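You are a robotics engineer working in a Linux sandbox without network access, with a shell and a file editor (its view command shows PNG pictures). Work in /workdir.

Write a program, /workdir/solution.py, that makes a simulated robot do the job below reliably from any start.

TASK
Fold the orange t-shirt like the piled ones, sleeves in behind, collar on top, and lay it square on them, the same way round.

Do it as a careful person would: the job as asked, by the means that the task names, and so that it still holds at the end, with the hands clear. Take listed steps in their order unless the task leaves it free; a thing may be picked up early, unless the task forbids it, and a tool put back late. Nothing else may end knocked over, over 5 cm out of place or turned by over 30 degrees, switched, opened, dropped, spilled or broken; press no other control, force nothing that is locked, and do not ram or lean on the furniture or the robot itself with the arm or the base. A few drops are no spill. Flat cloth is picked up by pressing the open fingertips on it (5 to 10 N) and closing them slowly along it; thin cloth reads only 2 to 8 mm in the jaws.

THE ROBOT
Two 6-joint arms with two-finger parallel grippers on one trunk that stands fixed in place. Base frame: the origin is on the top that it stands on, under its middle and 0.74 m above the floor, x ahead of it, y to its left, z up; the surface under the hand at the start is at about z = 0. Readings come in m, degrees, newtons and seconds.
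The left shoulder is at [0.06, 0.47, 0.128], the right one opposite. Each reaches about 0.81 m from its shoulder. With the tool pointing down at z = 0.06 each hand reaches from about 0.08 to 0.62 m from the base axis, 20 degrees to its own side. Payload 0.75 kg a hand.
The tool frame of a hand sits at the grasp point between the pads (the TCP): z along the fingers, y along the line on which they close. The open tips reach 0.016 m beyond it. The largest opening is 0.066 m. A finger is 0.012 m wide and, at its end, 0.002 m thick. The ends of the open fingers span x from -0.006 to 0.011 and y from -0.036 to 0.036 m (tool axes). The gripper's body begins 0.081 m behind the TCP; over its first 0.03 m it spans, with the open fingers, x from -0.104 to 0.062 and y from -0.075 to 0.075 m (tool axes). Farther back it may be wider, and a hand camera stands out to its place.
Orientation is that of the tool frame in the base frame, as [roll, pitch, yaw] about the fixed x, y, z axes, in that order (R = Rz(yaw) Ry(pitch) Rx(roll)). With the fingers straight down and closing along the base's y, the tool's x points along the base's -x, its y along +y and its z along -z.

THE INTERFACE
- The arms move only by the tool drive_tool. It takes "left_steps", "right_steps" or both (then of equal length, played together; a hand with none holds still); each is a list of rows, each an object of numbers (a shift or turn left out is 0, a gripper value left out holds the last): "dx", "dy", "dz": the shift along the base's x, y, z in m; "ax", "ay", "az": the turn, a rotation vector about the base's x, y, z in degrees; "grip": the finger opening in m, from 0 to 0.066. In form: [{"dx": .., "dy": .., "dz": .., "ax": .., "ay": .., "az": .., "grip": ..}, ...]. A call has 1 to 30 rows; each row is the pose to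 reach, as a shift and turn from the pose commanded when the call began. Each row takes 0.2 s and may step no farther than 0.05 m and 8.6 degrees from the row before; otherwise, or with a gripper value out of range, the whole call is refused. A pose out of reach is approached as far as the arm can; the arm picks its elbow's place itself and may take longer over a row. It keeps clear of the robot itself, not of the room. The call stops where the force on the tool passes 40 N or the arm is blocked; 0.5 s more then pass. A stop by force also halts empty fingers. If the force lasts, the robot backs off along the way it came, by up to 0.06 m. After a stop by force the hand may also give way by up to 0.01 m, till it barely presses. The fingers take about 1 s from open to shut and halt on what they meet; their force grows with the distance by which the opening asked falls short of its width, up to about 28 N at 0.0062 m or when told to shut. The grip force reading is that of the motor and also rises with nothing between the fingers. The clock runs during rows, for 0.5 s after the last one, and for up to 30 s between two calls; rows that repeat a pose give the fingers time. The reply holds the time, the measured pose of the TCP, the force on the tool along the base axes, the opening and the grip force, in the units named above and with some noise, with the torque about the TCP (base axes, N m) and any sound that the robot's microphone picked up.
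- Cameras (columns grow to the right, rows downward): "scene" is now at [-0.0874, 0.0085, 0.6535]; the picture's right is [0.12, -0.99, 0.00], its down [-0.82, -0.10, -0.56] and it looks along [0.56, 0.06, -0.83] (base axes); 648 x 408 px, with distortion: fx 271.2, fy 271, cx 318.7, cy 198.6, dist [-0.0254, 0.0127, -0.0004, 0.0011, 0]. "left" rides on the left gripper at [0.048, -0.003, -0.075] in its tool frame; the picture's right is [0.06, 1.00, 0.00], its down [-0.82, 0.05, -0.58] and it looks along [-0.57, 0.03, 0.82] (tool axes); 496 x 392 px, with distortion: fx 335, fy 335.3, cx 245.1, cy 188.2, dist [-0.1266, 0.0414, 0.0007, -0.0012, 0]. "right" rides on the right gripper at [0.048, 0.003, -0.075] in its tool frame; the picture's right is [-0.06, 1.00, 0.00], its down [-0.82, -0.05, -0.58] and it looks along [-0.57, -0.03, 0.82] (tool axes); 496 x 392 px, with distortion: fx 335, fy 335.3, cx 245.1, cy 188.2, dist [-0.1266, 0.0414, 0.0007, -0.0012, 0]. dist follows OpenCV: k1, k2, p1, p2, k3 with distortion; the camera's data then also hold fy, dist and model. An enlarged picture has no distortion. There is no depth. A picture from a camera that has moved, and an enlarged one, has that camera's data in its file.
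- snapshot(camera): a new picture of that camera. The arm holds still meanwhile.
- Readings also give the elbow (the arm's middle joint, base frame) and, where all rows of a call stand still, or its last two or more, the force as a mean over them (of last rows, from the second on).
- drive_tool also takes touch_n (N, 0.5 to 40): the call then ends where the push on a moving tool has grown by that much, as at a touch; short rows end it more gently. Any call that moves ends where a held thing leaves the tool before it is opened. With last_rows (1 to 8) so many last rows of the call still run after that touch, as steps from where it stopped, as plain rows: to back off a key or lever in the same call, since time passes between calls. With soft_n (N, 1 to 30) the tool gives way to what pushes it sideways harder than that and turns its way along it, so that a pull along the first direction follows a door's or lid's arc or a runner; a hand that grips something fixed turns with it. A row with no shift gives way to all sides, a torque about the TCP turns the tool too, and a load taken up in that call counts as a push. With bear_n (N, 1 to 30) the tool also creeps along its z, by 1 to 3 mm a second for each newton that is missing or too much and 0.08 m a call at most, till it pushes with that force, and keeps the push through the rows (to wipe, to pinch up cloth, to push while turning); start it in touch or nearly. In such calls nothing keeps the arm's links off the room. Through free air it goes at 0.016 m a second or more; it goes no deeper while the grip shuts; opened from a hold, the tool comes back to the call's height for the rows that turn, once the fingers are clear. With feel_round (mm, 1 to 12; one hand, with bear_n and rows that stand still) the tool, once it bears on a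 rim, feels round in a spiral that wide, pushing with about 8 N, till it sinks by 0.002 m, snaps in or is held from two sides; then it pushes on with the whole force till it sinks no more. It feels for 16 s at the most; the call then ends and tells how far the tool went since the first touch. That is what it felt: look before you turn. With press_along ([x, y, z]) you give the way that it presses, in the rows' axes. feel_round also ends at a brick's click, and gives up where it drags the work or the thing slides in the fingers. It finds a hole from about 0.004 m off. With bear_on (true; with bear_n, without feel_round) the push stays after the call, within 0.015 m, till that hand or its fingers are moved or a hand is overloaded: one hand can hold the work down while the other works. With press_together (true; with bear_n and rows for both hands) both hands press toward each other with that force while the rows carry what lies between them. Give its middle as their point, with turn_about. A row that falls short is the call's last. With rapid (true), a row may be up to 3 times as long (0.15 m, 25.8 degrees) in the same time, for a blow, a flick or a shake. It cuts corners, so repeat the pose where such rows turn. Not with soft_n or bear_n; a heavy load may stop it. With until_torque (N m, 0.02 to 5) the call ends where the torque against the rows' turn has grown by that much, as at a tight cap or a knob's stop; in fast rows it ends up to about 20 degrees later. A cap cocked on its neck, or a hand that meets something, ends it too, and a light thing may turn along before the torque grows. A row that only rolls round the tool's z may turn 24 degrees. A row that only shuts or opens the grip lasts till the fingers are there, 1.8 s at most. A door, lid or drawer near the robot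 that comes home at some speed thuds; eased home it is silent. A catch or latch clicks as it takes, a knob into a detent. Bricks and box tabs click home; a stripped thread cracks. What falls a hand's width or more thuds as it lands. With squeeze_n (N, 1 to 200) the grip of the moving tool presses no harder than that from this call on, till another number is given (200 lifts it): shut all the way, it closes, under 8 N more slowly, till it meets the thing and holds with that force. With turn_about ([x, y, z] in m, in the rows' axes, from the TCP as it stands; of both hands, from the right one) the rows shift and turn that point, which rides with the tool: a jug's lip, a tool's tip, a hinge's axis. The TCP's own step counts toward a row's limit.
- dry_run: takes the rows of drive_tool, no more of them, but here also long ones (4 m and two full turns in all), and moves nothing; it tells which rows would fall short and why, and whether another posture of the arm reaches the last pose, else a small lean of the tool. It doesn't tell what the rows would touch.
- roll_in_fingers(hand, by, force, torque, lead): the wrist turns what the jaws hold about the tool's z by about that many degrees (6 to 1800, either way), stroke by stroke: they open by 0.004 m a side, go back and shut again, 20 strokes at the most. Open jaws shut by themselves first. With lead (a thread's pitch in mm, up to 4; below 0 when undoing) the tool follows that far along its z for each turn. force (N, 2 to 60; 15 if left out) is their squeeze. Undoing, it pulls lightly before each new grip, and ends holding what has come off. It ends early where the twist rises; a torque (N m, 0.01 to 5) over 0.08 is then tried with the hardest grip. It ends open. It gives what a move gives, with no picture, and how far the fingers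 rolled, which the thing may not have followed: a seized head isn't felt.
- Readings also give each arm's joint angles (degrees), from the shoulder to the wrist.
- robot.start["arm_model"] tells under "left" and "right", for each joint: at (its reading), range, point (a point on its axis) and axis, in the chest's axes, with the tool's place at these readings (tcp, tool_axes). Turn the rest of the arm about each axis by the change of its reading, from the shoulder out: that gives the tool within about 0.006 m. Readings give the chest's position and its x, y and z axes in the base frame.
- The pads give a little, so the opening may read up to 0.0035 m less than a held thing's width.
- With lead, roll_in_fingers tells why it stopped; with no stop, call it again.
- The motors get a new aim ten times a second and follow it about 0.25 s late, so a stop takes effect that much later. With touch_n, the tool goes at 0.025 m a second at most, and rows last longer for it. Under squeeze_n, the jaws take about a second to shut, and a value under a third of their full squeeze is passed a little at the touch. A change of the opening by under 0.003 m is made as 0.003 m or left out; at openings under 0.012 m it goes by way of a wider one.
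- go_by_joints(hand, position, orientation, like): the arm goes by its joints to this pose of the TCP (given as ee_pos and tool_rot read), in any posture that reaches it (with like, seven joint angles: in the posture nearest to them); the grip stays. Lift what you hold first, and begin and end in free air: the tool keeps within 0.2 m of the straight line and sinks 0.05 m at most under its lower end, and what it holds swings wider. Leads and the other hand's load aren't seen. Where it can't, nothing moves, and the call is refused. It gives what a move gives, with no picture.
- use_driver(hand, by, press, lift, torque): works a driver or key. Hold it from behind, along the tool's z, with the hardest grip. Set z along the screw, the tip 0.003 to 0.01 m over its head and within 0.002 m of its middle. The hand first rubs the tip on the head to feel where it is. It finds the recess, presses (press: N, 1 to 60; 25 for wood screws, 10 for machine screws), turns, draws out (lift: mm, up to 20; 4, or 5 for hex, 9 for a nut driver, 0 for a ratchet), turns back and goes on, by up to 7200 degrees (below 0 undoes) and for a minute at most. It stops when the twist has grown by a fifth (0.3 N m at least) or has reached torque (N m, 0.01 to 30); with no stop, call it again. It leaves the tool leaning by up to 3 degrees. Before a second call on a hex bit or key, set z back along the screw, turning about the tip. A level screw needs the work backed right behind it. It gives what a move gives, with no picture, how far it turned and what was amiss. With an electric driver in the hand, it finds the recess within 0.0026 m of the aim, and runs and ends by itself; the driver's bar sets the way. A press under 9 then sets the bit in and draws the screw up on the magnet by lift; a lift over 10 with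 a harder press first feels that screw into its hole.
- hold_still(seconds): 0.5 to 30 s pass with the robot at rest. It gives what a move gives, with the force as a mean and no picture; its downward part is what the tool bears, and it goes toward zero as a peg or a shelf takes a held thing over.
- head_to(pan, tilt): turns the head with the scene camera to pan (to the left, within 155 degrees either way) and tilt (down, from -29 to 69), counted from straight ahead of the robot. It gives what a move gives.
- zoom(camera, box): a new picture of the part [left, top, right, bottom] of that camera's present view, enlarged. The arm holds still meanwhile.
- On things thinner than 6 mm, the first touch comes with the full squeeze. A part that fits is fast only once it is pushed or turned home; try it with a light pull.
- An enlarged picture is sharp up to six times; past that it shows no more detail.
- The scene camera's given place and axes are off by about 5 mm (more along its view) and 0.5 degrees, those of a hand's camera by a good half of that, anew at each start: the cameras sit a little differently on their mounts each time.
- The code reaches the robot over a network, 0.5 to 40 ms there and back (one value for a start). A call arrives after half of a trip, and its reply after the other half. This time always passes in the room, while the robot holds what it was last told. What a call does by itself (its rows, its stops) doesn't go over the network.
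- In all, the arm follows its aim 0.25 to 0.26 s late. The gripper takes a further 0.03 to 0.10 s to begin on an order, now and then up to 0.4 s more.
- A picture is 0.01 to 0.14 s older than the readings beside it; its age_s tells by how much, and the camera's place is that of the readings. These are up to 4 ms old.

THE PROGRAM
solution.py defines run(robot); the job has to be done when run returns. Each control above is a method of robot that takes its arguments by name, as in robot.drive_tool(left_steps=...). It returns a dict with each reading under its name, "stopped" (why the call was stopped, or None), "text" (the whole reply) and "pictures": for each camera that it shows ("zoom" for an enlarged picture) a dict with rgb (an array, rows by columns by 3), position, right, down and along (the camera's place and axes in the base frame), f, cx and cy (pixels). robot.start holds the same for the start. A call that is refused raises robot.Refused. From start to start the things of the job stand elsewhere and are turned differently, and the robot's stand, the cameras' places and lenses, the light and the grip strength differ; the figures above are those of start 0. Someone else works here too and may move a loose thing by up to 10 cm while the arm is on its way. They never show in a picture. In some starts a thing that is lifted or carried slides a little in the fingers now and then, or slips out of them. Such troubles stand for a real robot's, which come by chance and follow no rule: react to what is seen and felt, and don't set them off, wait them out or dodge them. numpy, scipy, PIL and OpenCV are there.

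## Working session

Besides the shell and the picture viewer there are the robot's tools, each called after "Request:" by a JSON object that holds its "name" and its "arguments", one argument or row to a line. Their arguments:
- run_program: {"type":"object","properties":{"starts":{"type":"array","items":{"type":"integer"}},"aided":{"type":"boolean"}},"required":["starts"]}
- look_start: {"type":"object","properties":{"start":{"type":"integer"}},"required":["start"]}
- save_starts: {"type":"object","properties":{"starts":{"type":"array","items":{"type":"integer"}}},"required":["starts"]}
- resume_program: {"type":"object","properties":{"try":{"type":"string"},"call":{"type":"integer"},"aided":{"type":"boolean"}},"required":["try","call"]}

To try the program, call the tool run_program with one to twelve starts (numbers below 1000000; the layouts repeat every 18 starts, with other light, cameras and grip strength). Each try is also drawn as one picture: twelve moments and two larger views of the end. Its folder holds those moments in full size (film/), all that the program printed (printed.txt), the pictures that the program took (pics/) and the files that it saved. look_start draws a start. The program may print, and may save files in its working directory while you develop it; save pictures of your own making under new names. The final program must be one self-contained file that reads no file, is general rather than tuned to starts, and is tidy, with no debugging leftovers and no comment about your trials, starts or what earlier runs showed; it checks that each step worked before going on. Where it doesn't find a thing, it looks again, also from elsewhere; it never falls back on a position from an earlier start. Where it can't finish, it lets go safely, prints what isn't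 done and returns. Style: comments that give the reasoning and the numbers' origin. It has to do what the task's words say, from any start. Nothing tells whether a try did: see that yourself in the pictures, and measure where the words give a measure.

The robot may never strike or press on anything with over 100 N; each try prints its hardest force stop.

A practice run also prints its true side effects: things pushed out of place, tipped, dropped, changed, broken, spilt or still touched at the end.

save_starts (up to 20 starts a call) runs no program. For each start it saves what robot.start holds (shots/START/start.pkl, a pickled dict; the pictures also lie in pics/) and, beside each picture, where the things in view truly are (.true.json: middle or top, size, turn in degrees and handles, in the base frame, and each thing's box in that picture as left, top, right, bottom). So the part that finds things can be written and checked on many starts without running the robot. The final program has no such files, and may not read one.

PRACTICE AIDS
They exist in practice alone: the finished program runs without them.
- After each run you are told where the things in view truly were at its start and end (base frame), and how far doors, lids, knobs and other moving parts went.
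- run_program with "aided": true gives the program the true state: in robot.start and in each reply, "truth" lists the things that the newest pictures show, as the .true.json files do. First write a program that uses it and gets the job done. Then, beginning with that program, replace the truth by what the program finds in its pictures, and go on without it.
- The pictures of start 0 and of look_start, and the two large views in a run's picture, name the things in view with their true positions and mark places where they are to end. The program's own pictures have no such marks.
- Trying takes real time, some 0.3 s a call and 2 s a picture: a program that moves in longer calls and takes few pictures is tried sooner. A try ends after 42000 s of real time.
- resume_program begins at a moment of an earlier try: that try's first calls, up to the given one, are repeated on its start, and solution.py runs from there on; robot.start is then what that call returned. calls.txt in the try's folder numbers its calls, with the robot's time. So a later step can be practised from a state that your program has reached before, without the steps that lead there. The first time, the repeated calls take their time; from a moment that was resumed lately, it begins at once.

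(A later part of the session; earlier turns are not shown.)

```bash
cd /workdir && sed -n 420,720p dev/sol.py
```

```text
    deep inside. tilt raises it by the cloth's thickness, so that the outer one scrapes the table and gets under the edge.
    """

    def __init__(self, point, out, wish, end=None, margin=0.018, deep=0.026, tilt=None):
        self.point, self.out, self.wish, self.end = np.array(point), out, wish, end
        self.margin, self.deep, self.tilt = margin, deep, P['thin_tilt'] if tilt is None else tilt


class Job:
    def __init__(self, robot):
        self.robot, self.arms = robot, Arms(robot)
        self.pile = None
        self.home = None
        self.pile_top = PILE_TOP
        self.sight = None
        # By how much the pile ends turned beyond the pushing hand's reading, for pushes to its left and right; learnt as it goes.
        self.veer = {1: 2.0, -1: 0.0}

    # ------------------------------------------------------------ looking

    def picture(self, camera='scene'):
        return self.robot.snapshot(camera=camera)['pictures'][camera]

    def close_up(self, hand, point, z=0.006):
        return Plan(self.picture(hand), z, point - 0.14, point + 0.14, 0.001)

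    def find_pile(self):
        """Measure the pile. The outline that faces the camera is the lowest shirt's rounded edge; the rest is the edge of its top."""
        near = np.array([0.4, -0.6]) if self.pile is None else self.pile.origin
        angles = np.arange(-30, 31, 15) if self.pile is None else self.pile.angle + np.array([-15, 0, 15])
        for pan in (0.6 * azimuth(near), azimuth(near), 0.3 * azimuth(near)):
            self.robot.head_to(pan=pan, tilt=46)
            cam = self.picture()
            plans = Plan(cam, 0.012), Plan(cam, self.pile_top)
            masks = [min(plan.blobs(), key=lambda b: np.linalg.norm(plan.xy[b].mean(0) - near), default=None) for plan in plans]
            if masks[0] is None or masks[1] is None:
                continue
            low, top = plans[0].rim(masks[0], True), plans[1].rim(masks[1], False)
            centre = plans[1].xy[masks[1]].mean(0)
            fit, share = fit_outline(PILED, np.r_[low, top], angles, centre, np.r_[np.ones(len(low)), np.full(len(top), 0.25)])
            if share > 0.45:
                self.pile, self.sight = fit, (plans[0], masks[0])
                self.top_shirt = fit_outline(PILED, top, [fit.angle], centre)[0] or fit
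                note('pile', self.pile, round(share, 2), 'top', self.top_shirt, getattr(self.robot, 'piles', ''))
                return self.pile
        raise Failed('the pile cannot be made out')

    def shirt(self, z):
        """The map and the mask of the largest patch of cloth that is not the pile."""
        for pan in (0, 20, -15):
            self.robot.head_to(pan=pan, tilt=50)
            plan = Plan(self.picture(), z)
            blobs = [b for b in plan.blobs() if np.linalg.norm(plan.xy[b].mean(0) - self.pile.origin) > 0.2]
            if blobs:
                self.sight = plan, max(blobs, key=np.sum)
                return self.sight
        raise Failed('the shirt is not to be seen')

    def loose_shirt(self):
        plan, mask = self.shirt(0.006)
        frame, share = fit_outline(LOOSE, plan.rim(mask), range(-60, 61, 30), plan.xy[mask].mean(0))
        note('loose', frame, share)
        if share < 0.7:
            raise Failed('the loose shirt cannot be made out')
        return frame

    def shape(self, collar_about, z=0.006, straight=1.0):
        shape = Shape(*self.shirt(z), collar_about, straight)
        note(shape)
        if hasattr(self.robot, 'report'):
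            self.robot.report()
        return shape

    def unmoved(self):
        """Just before a touch: has cloth appeared beside the thing last measured, where the table was bare?"""
        before, mask = self.sight
        distance = ndimage.distance_transform_edt(~mask) * before.step
        bare = before.seen & (ndimage.distance_transform_edt(~before.cloth) * before.step > 0.008) & (distance < 0.1)
        new = ndimage.binary_opening(Plan(self.picture(), before.z).cloth & bare, iterations=1)
        if new.sum() * before.step ** 2 > 0.0012:
            note('  MOVED', new.sum() * before.step ** 2)
            raise Again('things keep being moved')

    # ------------------------------------------------------------ handling

    def park(self, hands=HANDS):
        """Hands up and over their own shoulders, out of the scene camera's view of the table."""
        arms = self.arms
        rise = {h: arms.pose(h, at(arms.tip(h), max(arms.tip(h)[2], 0.12)), arms.rot(h), (1, 1)) for h in hands}
        away = {h: (np.array([0.24, 0.56 if h == 'left' else -0.56, 0.3]), pointing(0)) for h in hands}
        arms.follow([rise, away], speed=0.24)

    def bear(self, hands, force, rows=5):
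        """Creep down until the fingers press with about that force."""
        arms = self.arms
        for _ in range(3):
            arms.still(hands, [{}] * rows, bear_n=force, press_along=PRESS_DOWN)
            if all(0.5 * force < arms.push(h) < force + 6 for h in hands):
                return
            rows = 3

    def slide(self, now, goal, spots, top=0.012, spread=0.0):
        """Press on the cloth at spots (in now) and slide it over the smooth table to goal, drawing the hands apart by spread."""
        arms = self.arms
        poses = lambda z: {h: arms.pose(h, at(now.world(spots[h]), z), pointing(now.angle), (1, 1)) for h in spots}
        arms.follow([poses(top + 0.045)], speed=0.24, grip=0.012)
        self.unmoved()
        arms.follow([poses(top - 0.002)])
        self.bear(spots, 3, 6)
        held = {h: now.local(arms.tip(h)) for h in spots}
        apart = {h: spread / 2 * unit(azimuth(held[h] - np.mean(list(held.values()), 0))) for h in spots}
        path = []
        for f in (0.25, 0.5, 0.75, 1):
            frame = now.toward(goal, f)
            path.append({h: arms.pose(h, at(frame.world(held[h] + min(1, 2 * f) * apart[h]), arms.tip(h)[2]), pointing(frame.angle), (1, 1))
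                         for h in spots})
        arms.follow(path, speed=0.15, bear_n=3, press_along=PRESS_DOWN)
        self.park()

    @staticmethod
    def viewing(xy, z, rot):
        """Where the fingertips stand, at height z, for the hand's camera to have xy between them in its picture."""
        eye, ray = rot.apply([0.048, 0, -0.075 - TIP]), rot.apply([-0.45, 0, 0.89])
        ahead = (eye - ray * (z + eye[2]) / ray[2])[:2]
        return at(xy - ahead * min(1.0, 0.05 / max(np.linalg.norm(ahead), 1e-6)), z)

    def aim(self, grips, opening, check):
        """Find each grip's edge with the hand's own camera, from two heights; returns the places and turns for the fingertips.

        The hand truly points some degrees off its reading. That makes the edge seem to shift between the two pictures, taken 0.1 apart
        along the fingers, and so the shift tells the tilt to take out.
        """
        arms = self.arms
        centre = lambda g: g.point + (opening / 2 - g.deep) * g.out
        probe = lambda g: g.point - (0.0 if g.end is None else 0.012 * g.end)
        rot = {h: arms.touching(h, centre(g), leaned(g.wish, g.tilt, azimuth(-g.out))) for h, g in grips.items()}
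        view = lambda h: self.viewing(centre(grips[h]), 0.04, rot[h])
        arms.follow([{h: arms.pose(h, view(h) - 0.1 * rot[h].apply(UP), rot[h], (1, 1)) for h in grips}], speed=0.24, grip=0.066)
        if check:
            self.unmoved()
        far = {}
        for h, g in grips.items():
            plan = self.close_up(h, g.point)
            along = None if g.end is None else plan.edge(g.point - 0.04 * g.out, g.end, 0.06, 0.08)
            if along is not None and abs(along - g.margin) > 0.012:
                g.point = g.point + (along - g.margin) * g.end
            far[h] = plan.edge(probe(g), g.out, 0.065, 0.06)
            g.point = g.point + (far[h] or 0.0) * g.out
            note('  far', h, along and round(along, 4), far[h] and round(far[h], 4))
        arms.follow([{h: tcp(view(h), rot[h]) for h in grips}], speed=0.24)
        poses = {}
        for h, g in grips.items():
            plan = self.close_up(h, g.point)
            near = plan.edge(probe(g), g.out, 0.035, 0.04)
            if near is None and far[h] is None:
                raise Again('the edge of the cloth is not where it was seen')
            slope = 0.0 if None in (near, far[h]) else float(np.clip(-near / 0.1, -0.12, 0.12))
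            g.point = g.point + (near or 0.0) * g.out
            along = None if g.end is None else plan.edge(g.point - (g.deep - 0.008) * g.out, g.end, 0.02, 0.06)
            if along is not None:
                g.point = g.point + (along - g.margin) * g.end
            note('  aim', h, 'near', near and round(near, 4), 'tilt', round(np.degrees(slope), 1), 'along', along and round(along, 4))
            poses[h] = (centre(g) - 0.036 * slope * g.out, leaned(rot[h], np.degrees(slope), azimuth(g.out)))
        return poses

    def grasp(self, grips, check=True):
        arms, force = self.arms, P['press']
        # After a miss: first a deeper bite, then less tilt, then more.
        for deeper, steeper in ((0, 0), (0.006, 0), (0, -3), (0.004, 6)):
            for g in grips.values():
                g.deep, g.tilt = g.deep + deeper, g.tilt + steeper
            opening = max(g.deep for g in grips.values()) + 0.014
            poses, check = self.aim(grips, opening, check), False
            down = lambda z: [{h: tcp(at(xy, z + opening / 2 * np.radians(grips[h].tilt)), rot) for h, (xy, rot) in poses.items()}]
            arms.follow(down(0.03), speed=0.1, grip=opening)
            arms.follow(down(0.003), speed=0.1)
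            self.bear(grips, force, 4)
            if arms.still(grips, [{'grip': 0.0}], bear_n=force, press_along=PRESS_DOWN):
                arms.still(grips, [{'grip': 0.0}])
            for h in grips:
                self.picture(h)
            # Thin cloth reads 2 mm or more.
            grips = {h: g for h, g in grips.items() if arms.width(h) < 0.0008}
            if not grips:
                return
            note('  MISSED', list(grips))
            arms.follow([arms.shifted(grips, 0.04 * UP)])
        raise Again('the fingers do not get hold of the cloth')

    def carry(self, path, speed=0.2):
        arms = self.arms
        # A stop with the cloth still in the fingers is passing: the last stop is made for once more.
        for stops in (path, path[-1:]):
            stopped = arms.follow(stops, speed=speed)
            if any(arms.width(h) < 0.0008 for h in path[0]):
                raise Again('the cloth slipped out of the fingers')
            if not stopped:
                return
        raise Again(stopped)

    def release(self, hands, sweep=None):
        """Let go. With sweep, the half-open fingers first leave toward the cloth's edge, which strokes the bite out flat."""
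        arms = self.arms
        arms.still(hands, [{'grip': 0.035 if sweep is None else 0.02}])
        if sweep is None:
            arms.follow([{h: arms.pose(h, arms.tip(h) - arms.rot(h).apply(0.05 * UP) + 0.02 * UP, arms.rot(h), (1, 1)) for h in hands}], grip=0.035)
        else:
            arms.follow([arms.shifted(hands, sweep)], speed=0.1)
            arms.follow([arms.shifted(hands, 0.06 * UP)], grip=0.035)
        self.park(hands)

    def widths(self, line, low, high, stations):
        """The width of the cloth as a straight line over y in line, from its edges near x = low and high; None if too few show."""
        plan = Plan(self.picture(), 0.008)
        sides = []
        for x, sign in ((low, -1), (high, 1)):
            found = [(y, plan.edge(line.world((x, y)), sign * line.x, 0.06, 0.09)) for y in stations]
            found = np.array([(y, x + sign * beyond) for y, beyond in found if beyond is not None])
            note('  side', np.round(found.T, 3).tolist())
            if len(found) < len(stations) / 2:
                return None
            sides.append(fit_line(*found.T))
        return sides[1] - sides[0]

    # ------------------------------------------------------------ moving the pile

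    def shove(self, length, bend):
        """Push the pile along one arc with the open fingers flat against its side."""
        arms, way = self.arms, np.sign(length)
        start = (*self.pile.origin, self.pile.angle)
        pile = lambda travel: Frame(arc(start, travel, bend)[:2], arc(start, travel, bend)[2])
        stretch = lambda hand, xy: np.linalg.norm(xy - arms.shoulder[hand][:2])
        # The soft arm trails its aim by the 0.006.
        beside = lambda travel, lever, gap: pile(travel).world((lever, -way * (PILE_HALF[1] - 0.006 + gap)))
        # Friction under the pile asks for a lever of its mean radius squared, 0.015, for each unit of bend. The push is steady as long
        # as that point lies between the fingertips, which leaves 0.02 to spare where the reach is short.
        lever = 0.018 * bend - 0.005
        if stretch('right', beside(0, lever, 0.04)) > 0.56:
            lever -= 0.015
        # A hand that leans out to reach would hang its body on the pile, so there the left one pushes first, fingertips leading.
        hand = 'left' if way < 0 and stretch('right', beside(0, lever, 0.04)) > 0.58 else 'right'
        travel = length
        while hand == 'left' and stretch(hand, beside(travel, lever, 0)) > 0.68 and abs(travel) > 0.04:
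            travel -= way * 0.01

        def pose(travel, gap, z):
            yaw = pile(travel).angle + way * 90 - self.veer[way]
            return {hand: arms.pose(hand, at(beside(travel, lever, gap), z), leaned(pointing(yaw), 10, yaw), (3, 1))}
        note('  shove', hand, length, round(bend, 2), 'to', pile(travel))
        arms.follow([pose(0, 0.04, 0.14)], speed=0.24, grip=0.066)
        self.unmoved()
        for gap in (0.04, 0.07, 0.1):
            arms.follow([pose(0, gap, 0.1), pose(0, gap, 0.006)], speed=0.2, grip=0.066)
            self.bear([hand], 4)
            # On the table the fingertips read under 0.012; higher, they stand on something.
            if arms.tip(hand)[2] < 0.014:
                break
            arms.follow([arms.shifted([hand], 0.08 * UP)])
        else:
            raise Again('no room beside the pile')
        z = arms.tip(hand)[2]
        if hand == 'right':
            arms.follow([pose(f * travel, 0, z) for f in np.linspace(0, 1, 6)], speed=0.1, bear_n=4, press_along=PRESS_DOWN)
        else:
            # Fingers that lean this far would dig into the table, so they hover. The soft joints swallow 0.02 of the first lift.
            arms.follow([arms.shifted([hand], 0.028 * UP)], speed=0.1)
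            for part in np.linspace(0, travel, 2 + int(abs(travel) / 0.04)):
                arms.follow([pose(part, 0, z + 0.007)], speed=0.1)
        self.pile = pile(travel)
        arms.follow([arms.shifted([hand], at(-0.025 * way * self.pile.y, 0.012)), arms.shifted([hand], at(-0.035 * way * self.pile.y, 0.13))])
        self.park([hand])
        return self.pile

    def move_pile(self, miss, at_worst=1.0):
        """Push the pile until miss is under 1; after six pushes, under at_worst will do."""
        pile = self.find_pile()
        for pushes in range(10):
            if miss(*pile.origin, pile.angle) < (1.0 if pushes < 6 else at_worst):
                return
            length, bend = plan_push(pile, miss, self.arms.shoulder['right'])
            expected = self.shove(length, bend)
            self.home = self.home or pile
            pile = self.find_pile()
            if abs(length) > 0.1:
                self.veer[np.sign(length)] += 0.6 * np.clip(wrap(pile.angle - expected.angle), -5, 5)
        raise Failed('the pile does not go where it is pushed')

    # ------------------------------------------------------------ the steps

    def make_room(self):
        """Bring the loose shirt to where both hands reach its right end, and the pile out of the way of its hem."""
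        self.find_pile()
        goal = Frame((0.30, 0.02), -19)
        for distance, angle in ((0.015, 4), (0.04, 9), (0.05, 12)):
            loose = self.loose_shirt()
            if loose.near(goal, distance, angle):
                break
            # Both spots lie where all three panels overlap.
            self.slide(loose, goal, {'left': (0.037, 0.38), 'right': (0.035, 0.019)})
        # The hem will lie at y = -0.33, and the gripper that holds it reaches 0.05 farther.
        if self.pile.world(PILED)[:, 1].max() > -0.365:
```

```bash
cd /workdir && sed -n 720,1003p dev/sol.py; cat dev/wrap_015.py dev/sol_common.py
```

```text
        if self.pile.world(PILED)[:, 1].max() > -0.365:
            self.move_pile(around(Frame((self.pile.origin[0], -0.56), self.pile.angle), 0.045, 20))

    def first_side(self):
        """Hang the shirt by its right sleeve and hem corner, lay it out on its front and fold the held side in over its back."""
        arms, s = self.arms, P['s']
        loose = self.loose_shirt()
        # The sleeve's upper edge leaves the shoulder at -59 degrees and is 0.19 long. From 0.11 on, no other panel lies beneath it.
        sleeve = Frame(loose.origin, loose.angle - 59)
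        self.grasp({'left': Grip(sleeve.world((s, 0)), -sleeve.y, pointing(sleeve.angle), sleeve.x, 0.19 - s)})
        # Lifting the sleeve bares the hem's corner.
        lying = arms.shifted(['left'], 0.01 * UP)
        self.carry([arms.shifted(['left'], [0, 0.02, 0.06]), {'left': arms.pose('left', at(loose.world((0, 0.115)), 0.19), pointing(-70))}])
        self.picture()
        try:
            self.grasp({'right': Grip(loose.world((0.045, -0.094)), unit(loose.angle - 96), pointing(loose.angle - 6), unit(loose.angle - 6))}, False)
        except Again:
            self.park(['right'])
            arms.follow([lying])
            raise
        # The fold is to run along x = 0.165, clear of the arms' plates. The sleeve's flap is the longer one.
        fold, longer = 0.165, {'left': 0.857 * s - 0.022, 'right': 0.0}
        y = {'left': 0.311 - 0.55 * s, 'right': -0.285}
        more = dict.fromkeys(HANDS, 0.0)

        def tips(x, z, lean, slack=0.0, droop=0.0):
            """Hands with the hem's corner at x from the fold and height z; the longer flap goes on from there, leaning toward the robot."""
            onward = np.array([-np.sin(np.radians(lean)), 0, np.cos(np.radians(lean))])
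            return {h: arms.pose(h, np.array([fold + x + more[h], y[h] * (1 - slack), z]) + (longer[h] - droop * (h == 'left')) * onward,
                                 pointing(-90 if h == 'right' or lean > -10 else P['yaw']), (1, 5)) for h in HANDS}
        droop, lift, taut = P['droop'], P['lift'], -P['taut'] / 0.52
        self.carry([arms.shifted(HANDS, 0.05 * UP), tips(0.17, 0.27, 0, 0.17, 0.04), tips(0.22, 0.40, 0, 0, droop), tips(0.32, 0.54 + lift, 0, taut, droop),
                    tips(0.413, 0.581 + lift, 0, taut, droop)])
        self.robot.head_to(pan=0, tilt=25)
        self.picture()
        self.robot.head_to(pan=0, tilt=50)
        # Down and back at 45 degrees lays the hanging cloth out; then the flap goes up and over.
        self.carry([tips(0.378, 0.49 + lift / 2, 5, taut, droop), tips(0.056, 0.203, 25, taut), tips(-0.018, 0.14, 30, taut)])
        self.picture()
        self.carry([tips(0.005, 0.09, -5), tips(0.052, 0.054, -52), tips(0.066, 0.024, -88)])
        # The body is 0.497 wide and is to end 0.264 wide, so one fold leaves 0.38. A fold moves by half of what the hand does.
        width = self.widths(Frame((fold, 0), 0), 0.0, P['first'], np.arange(0.0, -0.29, -0.02))
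        more['right'] = 0.02 if width is None else float(np.clip(2 * (np.polyval(width, y['right']) - P['first']), 0, 0.05))
        more['left'] = P['extra']
        note('  more', more, width)
        self.carry([tips(0.066, 0.018, -90)], 0.12)
        self.picture()
        self.release(HANDS)

    def smooth(self):
        """Draw out a ridge across the shirt, which shows as missing length, and tuck in the near sleeve if it sticks out."""
        arms = self.arms
        shape = self.shape(90, straight=0.33)
        for _ in range(2):
            if shape.length > SHIRT_LENGTH - 0.014 or shape.length < 0.58:
                break
            x = shape.collar[0]
            self.slide(shape.frame, shape.frame, {'left': (x + 0.04, shape.collar[1] - 0.05), 'right': (x + 0.02, shape.foot + 0.05)}, 0.006,
                       SHIRT_LENGTH + 0.02 - shape.length)
            shape = self.shape(90, straight=0.33)
        if shape.length < 0.64 or shape.area < 0.235:
            raise Failed('the shirt does not lie flat')
        y, low, _ = shape.profile(1)
        lower = (y > y[0] + 0.04) & (y < y[0] + 0.36)
        fold = shape.high[0] * y + np.median((low - shape.high[0] * y)[lower])
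        beyond = ndimage.uniform_filter1d(fold - low, 3) * (y > y[0] + 0.36)
        note('  sleeve sticks out', beyond.max(), 'at', shape.collar[1] - y[np.argmax(beyond)])
        if beyond.max() > 0.025:
            k = int(np.median(np.flatnonzero(beyond > 0.5 * beyond.max())))
            out, wish = -shape.outward(1), pointing(shape.frame.angle - 90)
            base = shape.frame.world((fold[k], y[k]))
            self.grasp({'left': Grip(base + beyond[k] * out, out, wish, deep=float(np.clip(beyond[k] - 0.018, 0.014, 0.022)))})
            base = base + ((arms.tip('left')[:2] - base) @ shape.frame.y) * shape.frame.y
            tip = lambda x, z: {'left': arms.pose('left', at(base - x * out, z), wish)}
            self.carry([tip(-0.5 * beyond[k], 0.04), tip(0.012, 0.05), tip(0.036, 0.042), tip(0.05, 0.025)])
            self.release(['left'])

    def second_side(self):
        """Fold the far side in, held by the sleeve's upper edge and the hem's corner."""
        arms, top, hem = self.arms, 'left', 'right'
        shape = self.shape(90, straight=0.33)
        if shape.width(shape.foot + 0.05) < 0.34:
            raise Failed('the far side does not lie spread')
        frame = shape.frame
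        x, _, head = shape.profile(0)
        station = min(shape.collar[0] + P['far_u'], x[-1] - 0.025)
        near = np.abs(x - station + 0.01) < 0.025
        edge = np.polyfit(x[near], head[near], 1)
        out = frame.angle + np.clip(90 + np.degrees(np.arctan(edge[0])), 45, 65)
        yaws = {top: out - 90, hem: frame.angle + 90}
        self.grasp({top: Grip(frame.world((station, np.polyval(edge, station))), unit(out), pointing(yaws[top])),
                    hem: Grip(shape.edge_point(1, shape.corner(1) + 0.018), shape.outward(1), pointing(yaws[hem]), -frame.y)})
        # The width aimed at is the pile's; at the shoulder it gives way by half to keeping the collar in the middle.
        y = shape.collar[1] - 0.04
        aim = {top: (shape.collar[0] - shape.side(-1, y)) / 2 + 0.75 * P['strip'], hem: P['strip']}
        ends = frame.world([(shape.side(-1, y) + aim[top], y), (shape.side(-1, shape.foot) + aim[hem], shape.foot)])
        line = Frame(ends[0], azimuth(ends[0] - ends[1]) - 90)
        held = {h: line.local(arms.tip(h)) for h in HANDS}
        # Folding mirrors the sleeve's slanting edge in the fold line, and its hand turns along.
        turn = {top: 2 * wrap(line.angle - out) * P['far_turn'], hem: 0.0}
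        pull = {top: P['top_pull'], hem: 0.87}
        note('  flap', held, turn, aim)
        more = dict.fromkeys(HANDS, 0.0)

        def tips(across, up, part):
            """Hands at those shares of their flap's width from the fold line and above the table, part of the way through their turn."""
            place = lambda h: line.world((across * held[h][0] * (pull[h] if across < 0 else 1) - more[h], held[h][1]))
            return {h: arms.pose(h, at(place(h), 0.018 + up * held[h][0]), pointing(yaws[h] + part * turn[h]), (1, 1)) for h in HANDS}
        self.carry([tips(0.95, 0.15, 0.05), tips(0.55, 0.55, 0.25), tips(0, 0.8, 0.5), tips(-0.35, 0.45, 0.75), tips(-0.6, 0.13, 1)])
        # The flap is stopped short, as it can be drawn farther but not pushed back. The fold's loop spreads 0.004 when let go.
        width = self.widths(line, -0.27, 0.0, np.arange(-0.06, -0.62, -0.03))
        for h, y in ((top, -0.06), (hem, -0.6)):
            excess = 0.15 * held[h][0] if width is None else np.polyval(width, y) + 0.004 - aim[h]
            more[h] = float(np.clip(2 * excess, 0, 0.6 * held[h][0]))
        note('  more', more, width)
        self.carry([tips(-0.6, 0, 1)])
        self.release(HANDS)

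    def line_up(self):
        """Slide the strip to the left, until both hands reach its hem."""
        goal = Frame((0.305, -0.035), -4)
        for distance, angle in ((0.02, 4), (0.045, 8), (0.06, 10)):
            shape = self.shape(90)
            if shape.width(0) > 0.33:
                raise Failed('the sides are not folded in')
            now = Frame(shape.frame.world(((shape.side(1, shape.foot) + shape.side(-1, shape.foot)) / 2, shape.foot)), shape.frame.angle)
            if now.near(goal, distance, angle):
                return
            self.slide(now, goal, {'left': (0, shape.length - 0.12), 'right': (0, 0.05)}, 0.012, float(np.clip(SHIRT_LENGTH - shape.length, 0.005, 0.03)))

    @staticmethod
    def collar_line(plan, frame, guess, stations, reach):
        """The x in frame of the collar's tips, from the shirt's upper edge at those stations; None if too little of it shows."""
        found = [plan.edge(frame.world((guess - np.interp(abs(u), *HEAD.T), u)), frame.x, reach, reach) for u in stations]
        found = [f for f in found if f is not None]
        note('  collar line', round(guess, 3), np.round(found, 3))
        return guess + np.median(found) if len(found) >= 3 else None

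    def halve(self):
        """Fold the hem up to just below the shoulders."""
        arms = self.arms
        shape = self.shape(86)
        if shape.length < 0.58:
            raise Failed('the shirt does not lie at full length')
        along, wish, grips = shape.frame.y, pointing(shape.frame.angle), {}
        for h, sign in zip(HANDS, (-1, 1)):
            y = shape.corner(sign)
            grips[h] = Grip(shape.frame.world((shape.side(sign, y + 0.04) - sign * 0.022, y)), -along, wish, shape.outward(sign), 0.022, P['hem_deep'], 9)
        self.grasp(grips)
        frame = Frame((arms.tip('left') + arms.tip('right')) / 2, azimuth(along))
        side = {h: frame.local(arms.tip(h))[1] for h in HANDS}
        tips = lambda x, z, stiff=(1, 3): {h: arms.pose(h, at(frame.world((x, side[h])), z), wish, stiff) for h in HANDS}
        # Lifting the hem up and to the right tows the collar back into the right hand's reach.
        apex, back = P['apex'], -0.22 - frame.origin[1]
        self.carry([tips(-0.01, 0.05), tips(0.6 * back, 0.5 * apex), tips(back, apex)])
        guess = back + 0.389
        picture = self.picture()
        collar = self.collar_line(Plan(picture, 0.006), frame, guess, np.arange(-0.12, 0.121, 0.015), 0.1) or guess
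        # The towed end strays sideways, so the frame is turned about the hands to point at it. Its folded sides are 0.03 thick.
        plan = Plan(picture, 0.015)
        sides = [[plan.edge(frame.world((collar - below, sign * 0.135)), sign * frame.y, 0.07, 0.07) for below in np.arange(0.055, 0.12, 0.01)]
                 for sign in (1, -1)]
        strays = [(left - right) / 2 for left, right in zip(*sides) if None not in (left, right)]
        turned = frame.angle + np.degrees(np.median(strays or [0.0]) / (collar - 0.06 - back))
        note('  strays', np.round(strays, 3), round(turned - frame.angle, 1))
        frame = Frame(frame.world((back, 0)) - back * unit(turned), turned)
        goal = collar - P['short']
        self.carry([tips(goal - 0.33, 0.33), tips(goal - 0.16, 0.19, (1, 2)), tips(goal - 0.035, 0.06, (1, 1))])
        seen = [self.collar_line(self.close_up(h, frame.world((collar, side[h]))), frame, collar, side[h] + np.sign(side[h]) * np.arange(-0.06, 0.011, 0.01), 0.04)
                for h in HANDS]
        goal = np.mean([c for c in seen if c is not None] or [collar]) - P['short']
        self.carry([tips(goal, 0.024, (1, 1))], 0.1)
        self.release(HANDS, at(P['hem_sweep'] * along, 0.01))

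    def packet(self, collar_about):
        shape = self.shape(collar_about, 0.012)
        if not 0.3 < shape.length < 0.42:
            raise Failed('the shirt is not folded to the size of the pile')
        return shape

    def aside(self):
        """Slide the packet to the left, to leave the middle to the pile."""
        goal = Frame((0.315, 0.262), 13)
        for distance, angle in ((0.02, 4), (0.04, 9), (0.05, 12)):
            frame = self.packet(95).frame
            if frame.near(goal, distance, angle):
                return
            self.slide(frame, goal, {'left': (0.06, 0.095), 'right': (-0.06, -0.12)}, 0.018)

    def fetch(self):
        self.move_pile(in_reach_of_both, 1.5)

    def place(self):
        """Lift the packet by its folded end and lay it over onto the pile, collar first, which turns its front up."""
        arms = self.arms
        self.find_pile()
        pile = self.top_shirt
        shape = self.packet(103)
        frame, deep, margin = shape.frame, P['deep'], 0.028
        sign = {'left': 1, 'right': -1}
        # The grippers' long sides face each other, so the hands lean apart.
        wish = lambda h, angle, apart: leaned(pointing(angle + 90 + sign[h] * 90), apart, angle + 90 + sign[h] * 90)
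        grips = {}
        for h in HANDS:
            y = shape.corner(sign[h])
            grips[h] = Grip(frame.world((shape.side(sign[h], y + 0.04) - sign[h] * margin, y)), -frame.y, wish(h, frame.angle, 0 if h == 'left' else 24),
                            shape.outward(sign[h]), margin, deep, P['fold_tilt'])
        self.grasp(grips)
        start = Frame((arms.tip('left') + arms.tip('right')) / 2, frame.angle)
        span = np.linalg.norm(arms.tip('left') - arms.tip('right'))
        hang = shape.length - deep

        def tips(where, y, z, tilt=0.0):
            return {h: arms.pose(h, at(where.world((sign[h] * span / 2, y)), z), leaned(wish(h, where.angle, 12), tilt, where.angle - 90)) for h in HANDS}
        high = hang + PILE_TOP + 0.035
        self.carry([tips(start, 0.01, 0.06), tips(start, 0.07, 0.24), tips(start, 0.1, high)])
        # The arm hides too much of the pile now for a fine measure, but not for seeing that it has been moved.
        before = self.pile
        if not self.find_pile().near(before, 0.02, 6):
            note('  PILE MOVED')
            pile = self.top_shirt
        end = Frame(pile.world((PILE_FOOT + deep - P['over'], 0)), pile.angle + 90)
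        # The collar is set down a little too far out, so that the last of the laying draws the shirt taut.
        first, last = Frame(start.world((0, 0.1)), start.angle), Frame(end.world((0, -hang - P['beyond'])), end.angle)
        self.carry([tips(first.toward(last, f), 0, high) for f in (0.25, 0.5, 0.75, 1)], 0.15)
        self.picture()
        over = lambda x, z: tips(end, -x, PILE_TOP + z, P['end_tilt'])
        self.pile_top = 0.06
        self.carry([over(hang + P['beyond'] - 0.01, hang + 0.005), over(0.83 * hang, 0.9 * hang), over(0.52 * hang, 0.63 * hang),
                    over(0.2 * hang, 0.31 * hang), over(0.035, 0.06)], 0.12)
        # From here the hands' own cameras see the pile's foot, free of the errors of the arms' readings.
        foot = {}
        for h in HANDS:
            plan = self.close_up(h, pile.world((PILE_FOOT, sign[h] * 0.11)), 0.03)
            found = [plan.edge(pile.world((PILE_FOOT, sign[h] * v)), -pile.x, 0.03, 0.035) for v in np.arange(0.07, 0.125, 0.01)]
            foot[h] = [f for f in found if f is not None]
        note('  foot', {h: np.round(f, 3) for h, f in foot.items()})
        beyond = np.mean([np.median(f) for f in foot.values() if f] or [0.0]) * P['foot_loop']
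        self.carry([over(-beyond, 0.018)], 0.1)
        self.top_shirt = pile
        for h in HANDS:
            self.picture(h)
        self.release(HANDS, at(-P['sweep'] * pile.x, 0.006))

    def restore(self):
        """Push the pile back to where it stood: well within the 0.05 and 30 degrees allowed."""
        if self.home:
            self.move_pile(around(self.home, 0.026, 14), 1.6)

    def let_go(self):
        """Set down whatever is held and take the hands away."""
        arms = self.arms
        holding = [h for h in HANDS if 0.0008 < arms.width(h) < 0.011]
        if holding:
            arms.follow([{h: arms.pose(h, at(arms.tip(h), min(arms.tip(h)[2], 0.1)), arms.rot(h), (1, 1)) for h in holding}], speed=0.15)
        self.release(HANDS)

    def attempt(self, step):
        for left in (2, 1, 0):
            try:
                return step()
            except Again as why:
                note('AGAIN', step.__name__, why)
                if not left:
                    raise
                self.let_go()


def run(robot):
    job = Job(robot)
    job.park()
    try:
        for step in (job.make_room, job.first_side, job.smooth, job.second_side, job.line_up, job.halve, job.aside, job.fetch, job.place):
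            job.attempt(step)
    except Failed as why:
        note(f'Not done: the shirt is not folded and on the pile; {why}.')
        job.let_go()
    if hasattr(robot, 'placed'):
        robot.placed(job)
    try:
        job.attempt(job.restore)
    except Failed as why:
        note(f'Not done: the pile is not back in its place; {why}.')
        job.let_go()
import sys; sys.path.insert(0,'/workdir/dev')
import rig, sol_015 as sol, traceback, numpy as np
V={12:dict(),
   15:dict(taut=0.015),
   13:dict(droop=0.09,lift=0.03),
   17:dict(droop=0.09,lift=0.03,taut=0.015),
   1:dict(s=0.125,taut=0.015,extra=0.03),
   11:dict(s=0.125,droop=0.08,lift=0.02,deep=0.04),
   0:dict(s=0.145,taut=0.01,yaw=-60,deep=0.032),
   2:dict(yaw=-60,extra=0.03,deep=0.04),
   4:dict(droop=0.02,taut=0.01,deep=0.032),
   6:dict(s=0.125,extra=0.01,yaw=-60),
   8:dict(taut=0.025,droop=0.07,lift=0.015,deep=0.04),
   10:dict(s=0.13,taut=0.01,droop=0.07,lift=0.015,extra=0.03,deep=0.032)}
def run(robot):
    n=rig.start_no(); sol.note=rig.log; sol.P.update(V.get(n%18,{})); rig.log(V.get(n%18,{}))
    spy=rig.Spy2(robot)
    try: sol.run(spy)
    except Exception: rig.log(traceback.format_exc())
    spy.snapshot(camera='scene')
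import numpy as np
def placed(spy,job,log):
    import sys; sol=sys.modules[type(job).__module__]
    spy.head_to(pan=-15,tilt=50); spy.snapshot(camera='scene'); f=job.top_shirt
    log('PLACED pile',f,spy.piles)
    for t in spy.now:
        if 'folded' not in t['name']:
            log('   top_z',t['top_z'],'neck',np.round(f.local(t['neck']),3).tolist(),'corners',np.round(f.local(t['corners']),3).tolist(),'own',np.round(f.local(t['own_corners']),3).tolist())
    if job.pile_top>0.05:
        spy.zoom(camera='scene',box=[210,100,450,320])
        arms=job.arms
        arms.follow([{'right':arms.pose('right',sol.at(f.world((-0.02,-0.2)),0.3),sol.pointing(f.angle+90),(1,1))}],speed=0.24,grip=0.066); spy.snapshot(camera='right'); job.park(['right'])
        arms.follow([{'left':arms.pose('left',sol.at(f.world((0,0.27)),0.2),sol.pointing(f.angle-90),(1,1))}],speed=0.24,grip=0.066); spy.snapshot(camera='left'); job.park(['left'])
```

```bash
cd /workdir && cat dev/st.py dev/after.py dev/ph.py dev/rig.py; python dev/st.py 015 all 4 0.0012 0.1 0.62 -0.38 0.1 place 2>&1 | tail -3
```

```text
import sys,glob,re
sys.path.insert(0,'/workdir/dev')
from util import *
# st.py runno starts|all cols res x0 x1 y0 y1 step : top view of the first Shape after the last call of that step
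no=sys.argv[1]; runs=sorted(glob.glob(f'/workdir/runs/{no}_*'),key=lambda r:int(re.findall(r'start(\d+)',r)[0]))
if sys.argv[2]!='all': runs=[r for r in runs if re.findall(r'start(\d+)',r)[0] in sys.argv[2].split(',')]
cols=int(sys.argv[3]); res,x0,x1,y0,y1=map(float,sys.argv[4:9]); ims=[]
for r in runs:
  for step in sys.argv[9].split(','):
    L=open(r+'/log.txt').read().split('\n'); fs=[f for f in sorted(glob.glob(r+'/pics/*_scene.png')) if not f.split('/')[-1].startswith('000')]
    k=-1; f=None; armed=False
    for i,l in enumerate(L):
        if re.match(r'\s*\d+ \S*'+step,l): armed=True
        if '[scene]' in l:
            k+=1
            if armed and L[i+1].startswith('Shape'): f=fs[k]; armed=False
    if f:
        im=top(load(f),0.008,(x0,x1),(y0,y1),res); cv2.putText(im,re.findall(r'start(\d+)',r)[0]+':'+f.split('/')[-1][:3],(30,34),0,0.6,(255,0,0),2); ims.append(im)
while len(ims)%cols: ims.append(np.zeros_like(ims[0]))
cv2.imwrite('/workdir/view/t.png',np.vstack([np.hstack(ims[i:i+cols]) for i in range(0,len(ims),cols)]))
import sys,glob,re
sys.path.insert(0,'/workdir/dev')
from util import *
# after.py runno starts|all cols res x0 x1 y0 y1 [which]: top views of the scene pictures that a Shape line follows
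no=sys.argv[1]; runs=sorted(glob.glob(f'/workdir/runs/{no}_*'),key=lambda r:int(re.findall(r'start(\d+)',r)[0]))
if sys.argv[2]!='all': runs=[r for r in runs if re.findall(r'start(\d+)',r)[0] in sys.argv[2].split(',')]
cols=int(sys.argv[3]); res,x0,x1,y0,y1=map(float,sys.argv[4:9]); ims=[]
which=[int(i) for i in sys.argv[9].split(',')] if len(sys.argv)>9 else None
for r in runs:
    L=open(r+'/log.txt').read().split('\n'); fs=[f for f in sorted(glob.glob(r+'/pics/*_scene.png')) if not f.split('/')[-1].startswith('000')]
    k=-2 if no=='007' else -1; sel=[]
    for i,l in enumerate(L):
        if '[scene]' in l:
            k+=1
            if any(x.startswith(('Shape','SEE')) for x in L[i+1:i+2]): sel.append(fs[k])
    if which: sel=[sel[i] for i in which if -len(sel)<=i<len(sel)]
    for f in sel:
        im=top(load(f),0.006,(x0,x1),(y0,y1),res); cv2.putText(im,re.findall(r'start(\d+)',r)[0]+':'+f.split('/')[-1][:3],(30,34),0,0.6,(255,0,0),2); ims.append(im)
while len(ims)%cols: ims.append(np.zeros_like(ims[0]))
cv2.imwrite('/workdir/view/t.png',np.vstack([np.hstack(ims[i:i+cols]) for i in range(0,len(ims),cols)]))
import sys,glob,re,cv2,numpy as np
# ph.py runno starts|all width step cams [box x0,y0,x1,y1]: per start, the pictures taken right after calls of that step
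no=sys.argv[1]; runs=sorted(glob.glob(f'/workdir/runs/{no}_*'),key=lambda r:int(re.findall(r'start(\d+)',r)[0]))
if sys.argv[2]!='all': runs=[r for r in runs if re.findall(r'start(\d+)',r)[0] in sys.argv[2].split(',')]
w=int(sys.argv[3]); rows=[]; box=[int(v) for v in sys.argv[6].split(',')] if len(sys.argv)>6 and sys.argv[6]!='-' else None
pick=[int(v) for v in sys.argv[7].split(',')] if len(sys.argv)>7 else None
per=int(sys.argv[8]) if len(sys.argv)>8 else 1
for r in runs:
    fs=[f for f in sorted(glob.glob(r+'/pics/*.png')) if not f.split('/')[-1].startswith('000')]; k=-1; last=''; sel=[]
    for l in open(r+'/log.txt'):
        m=re.match(r'\s*\d+ (\S+)\s+t=',l)
        if m: last=m[1]
        m=re.match(r'\s*\d+   \[(\w+)\]',l)
        if m:
            k+=1
            if re.search(sys.argv[4],last) and m[1] in sys.argv[5]: sel.append(fs[k])
    if pick: sel=[sel[i] for i in pick if -len(sel)<=i<len(sel)]
    ims=[]
    for f in sel:
        im=cv2.imread(f)
        if box and 'scene' in f: im=im[box[1]:box[3],box[0]:box[2]]
        h=int(w*(0.66 if not box else (box[3]-box[1])/(box[2]-box[0]))); s=min(w/im.shape[1],h/im.shape[0]); im=cv2.resize(im,None,fx=s,fy=s,interpolation=cv2.INTER_AREA if s<1 else cv2.INTER_CUBIC)[:h,:w]
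        im=cv2.copyMakeBorder(im,0,h-im.shape[0],0,w-im.shape[1],0); cv2.putText(im,re.findall(r'start(\d+)',r)[0]+':'+f.split('/')[-1][:3],(3,14),0,0.5,(255,0,0),2); ims.append(im)
    if ims: rows.append(np.hstack(ims))
rows=[np.hstack(rows[i:i+per]) for i in range(0,len(rows),per)]
W=max(r.shape[1] for r in rows)
cv2.imwrite('/workdir/view/g.png',np.vstack([cv2.copyMakeBorder(r,0,0,0,W-r.shape[1],0) for r in rows]))
import sys,os,time,traceback,numpy as np
sys.path.insert(0,'/workdir/dev')
def log(*a):
    with open('log.txt','a') as f: print(*a,file=f)
def start_no(): return int(os.getcwd().split('start')[-1].split('_')[0])
class Spy:
    """logs every call"""
    def __init__(s,r): s._r=r; s.start=r.start; s.Refused=r.Refused; s.t0=time.time(); s.n=0; s.truth={}; s.piles=''
    def __getattr__(s,name):
        f=getattr(s._r,name)
        def g(**k):
            r=f(**k); s.n+=1
            for t in r.get('truth',[]): s.truth.setdefault(t['name'],t)
            if r.get('truth'): s.piles=[(t['centre'],t['yaw']+90) for t in r['truth'] if 'folded' in t['name']]
            who=[fr.name for fr in traceback.extract_stack()[-6:-1] if fr.name not in('drive','follow','still','run','<dictcomp>','<module>','picture')][-2:]
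            if name=='drive_tool':
                hs=[h for h in('left','right') if h+'_steps' in k]
                log(f"{s.n:3d} {'.'.join(who):22s} t={r['t']} ({time.time()-s.t0:.0f}s)",' | '.join(f"{h[0].upper()} {np.round(np.array(r[h+'_ee_pos'])*1000).astype(int)} Fz {r[h+'_wrist_force'][2]} w {r[h+'_width']*1000:.1f}/{r[h+'_gripper_force']:.0f}" for h in hs),r['stopped'] or '')
                extra=[l for l in r['text'].split('\n') if l and not l.startswith(('t:','left_','right_','chest','head','stopped')) and 'joints allow' not in l and 'stops so far' not in l]
                if extra: log('      >',' '.join(extra)[:260])
            elif name in('snapshot','zoom'): log(f"{s.n:3d}   [{k['camera'] if name=='snapshot' else 'zoom'}]")
            return r
        return g

class Spy2(Spy):
    """adds truth reports"""
    def snapshot(s,**k):
        r=Spy.__getattr__(s,'snapshot')(**k)
        if k['camera']=='scene':
            s.now=r.get('truth',[])
            p=sorted((t for t in s.now if 'folded' in t['name']),key=lambda t:-t['centre'][2])
            s.piles=[(t['centre'][:2],t['yaw']+90) for t in p]
        return r
    def report(s):
        for t in s.now:
            if 'folded' not in t['name']: log('   TRUE',{k:t.get(k) for k in('top_z','neck','corners','own_corners')})
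    def placed(s,job):
        import sol_common as c
        c.placed(s,job,log)
    return _nx.concatenate(arrs, 0, dtype=dtype, casting=casting)
           ~~~~~~~~~~~~~~~^^^^^^^^^^^^^^^^^^^^^^^^^^^^^^^^^^^^^^^
ValueError: need at least one array to concatenate
```

View /workdir/view/t.png

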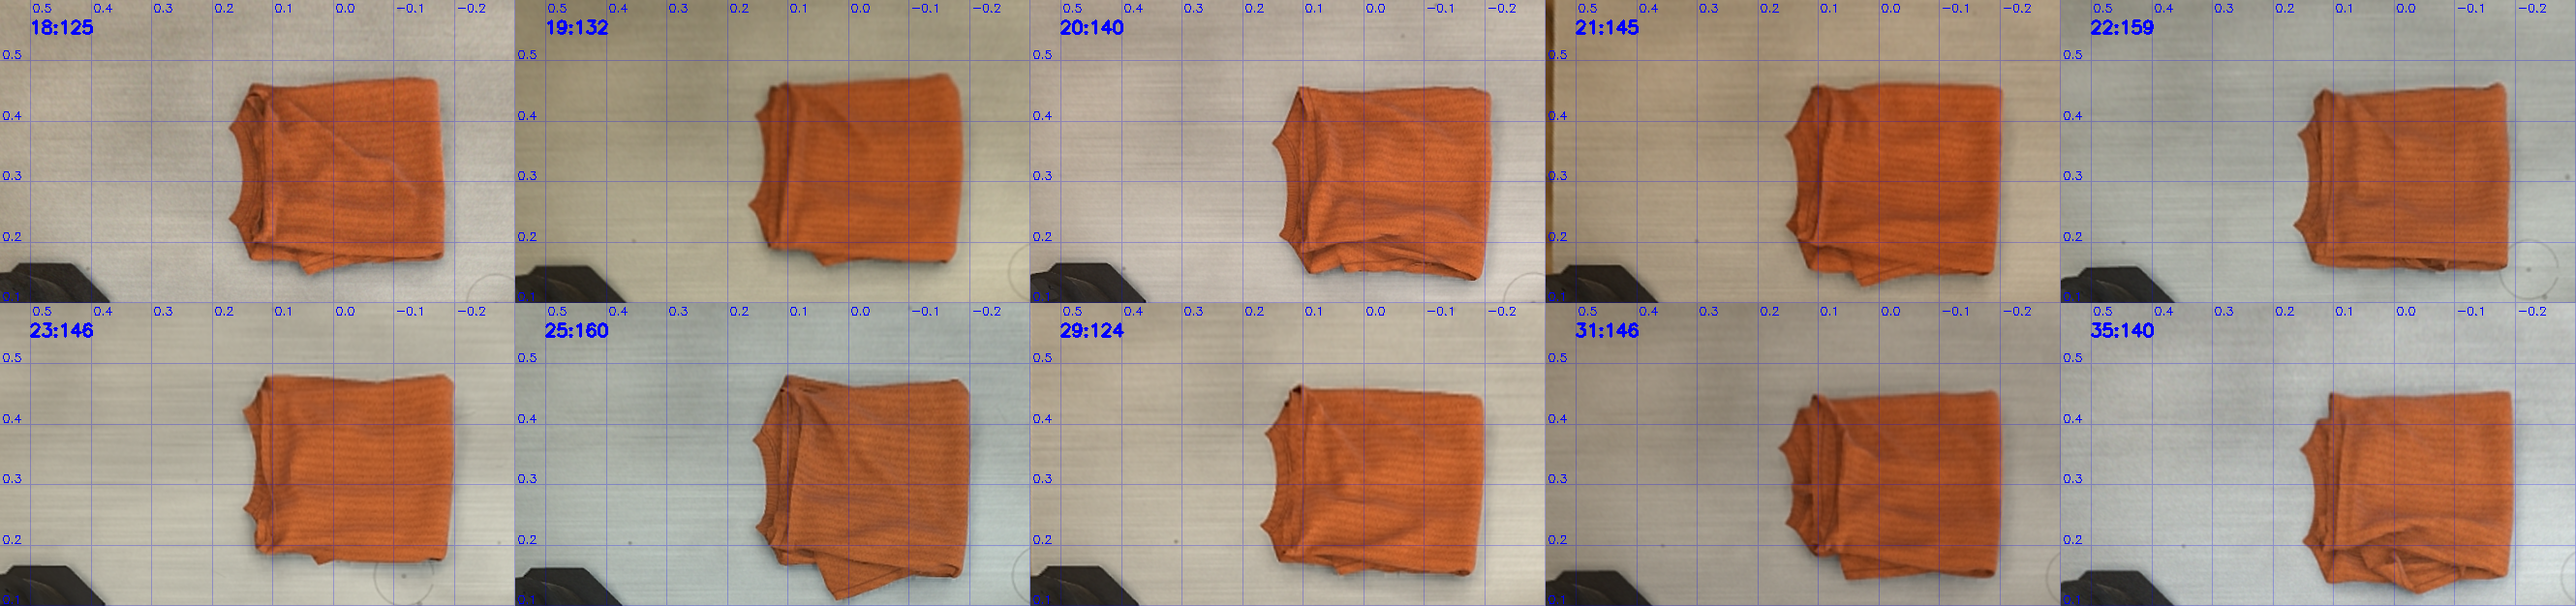

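```bash
cd /workdir && python dev/st.py 015 all 4 0.0012 0.1 0.56 -0.3 0.25 halve 2>&1 | tail -3; cp view/t.png view/t1.png; python dev/ph.py 015 all 480 'place|restore|park' zoom - 0 4; grep -h strays runs/015_*/log.txt
```

```text
  strays [0.007 0.006 0.005 0.005 0.003 0.003 0.003] 0.8
  strays [0.025 0.025 0.024 0.023 0.023 0.02  0.018] 3.9
  strays [0.029 0.028 0.028 0.027 0.028 0.027 0.027] 5.0
  strays [0.013 0.015 0.014 0.013 0.012 0.01  0.01 ] 2.2
  strays [0.01  0.01  0.01  0.009 0.009 0.008 0.009] 1.5
  strays [0.022 0.023 0.021 0.02  0.019 0.019 0.018] 3.3
  strays [0.009 0.008 0.007 0.006 0.006 0.006 0.005] 1.2
  strays [0.015 0.015 0.014 0.013 0.009 0.009 0.011] 2.3
```

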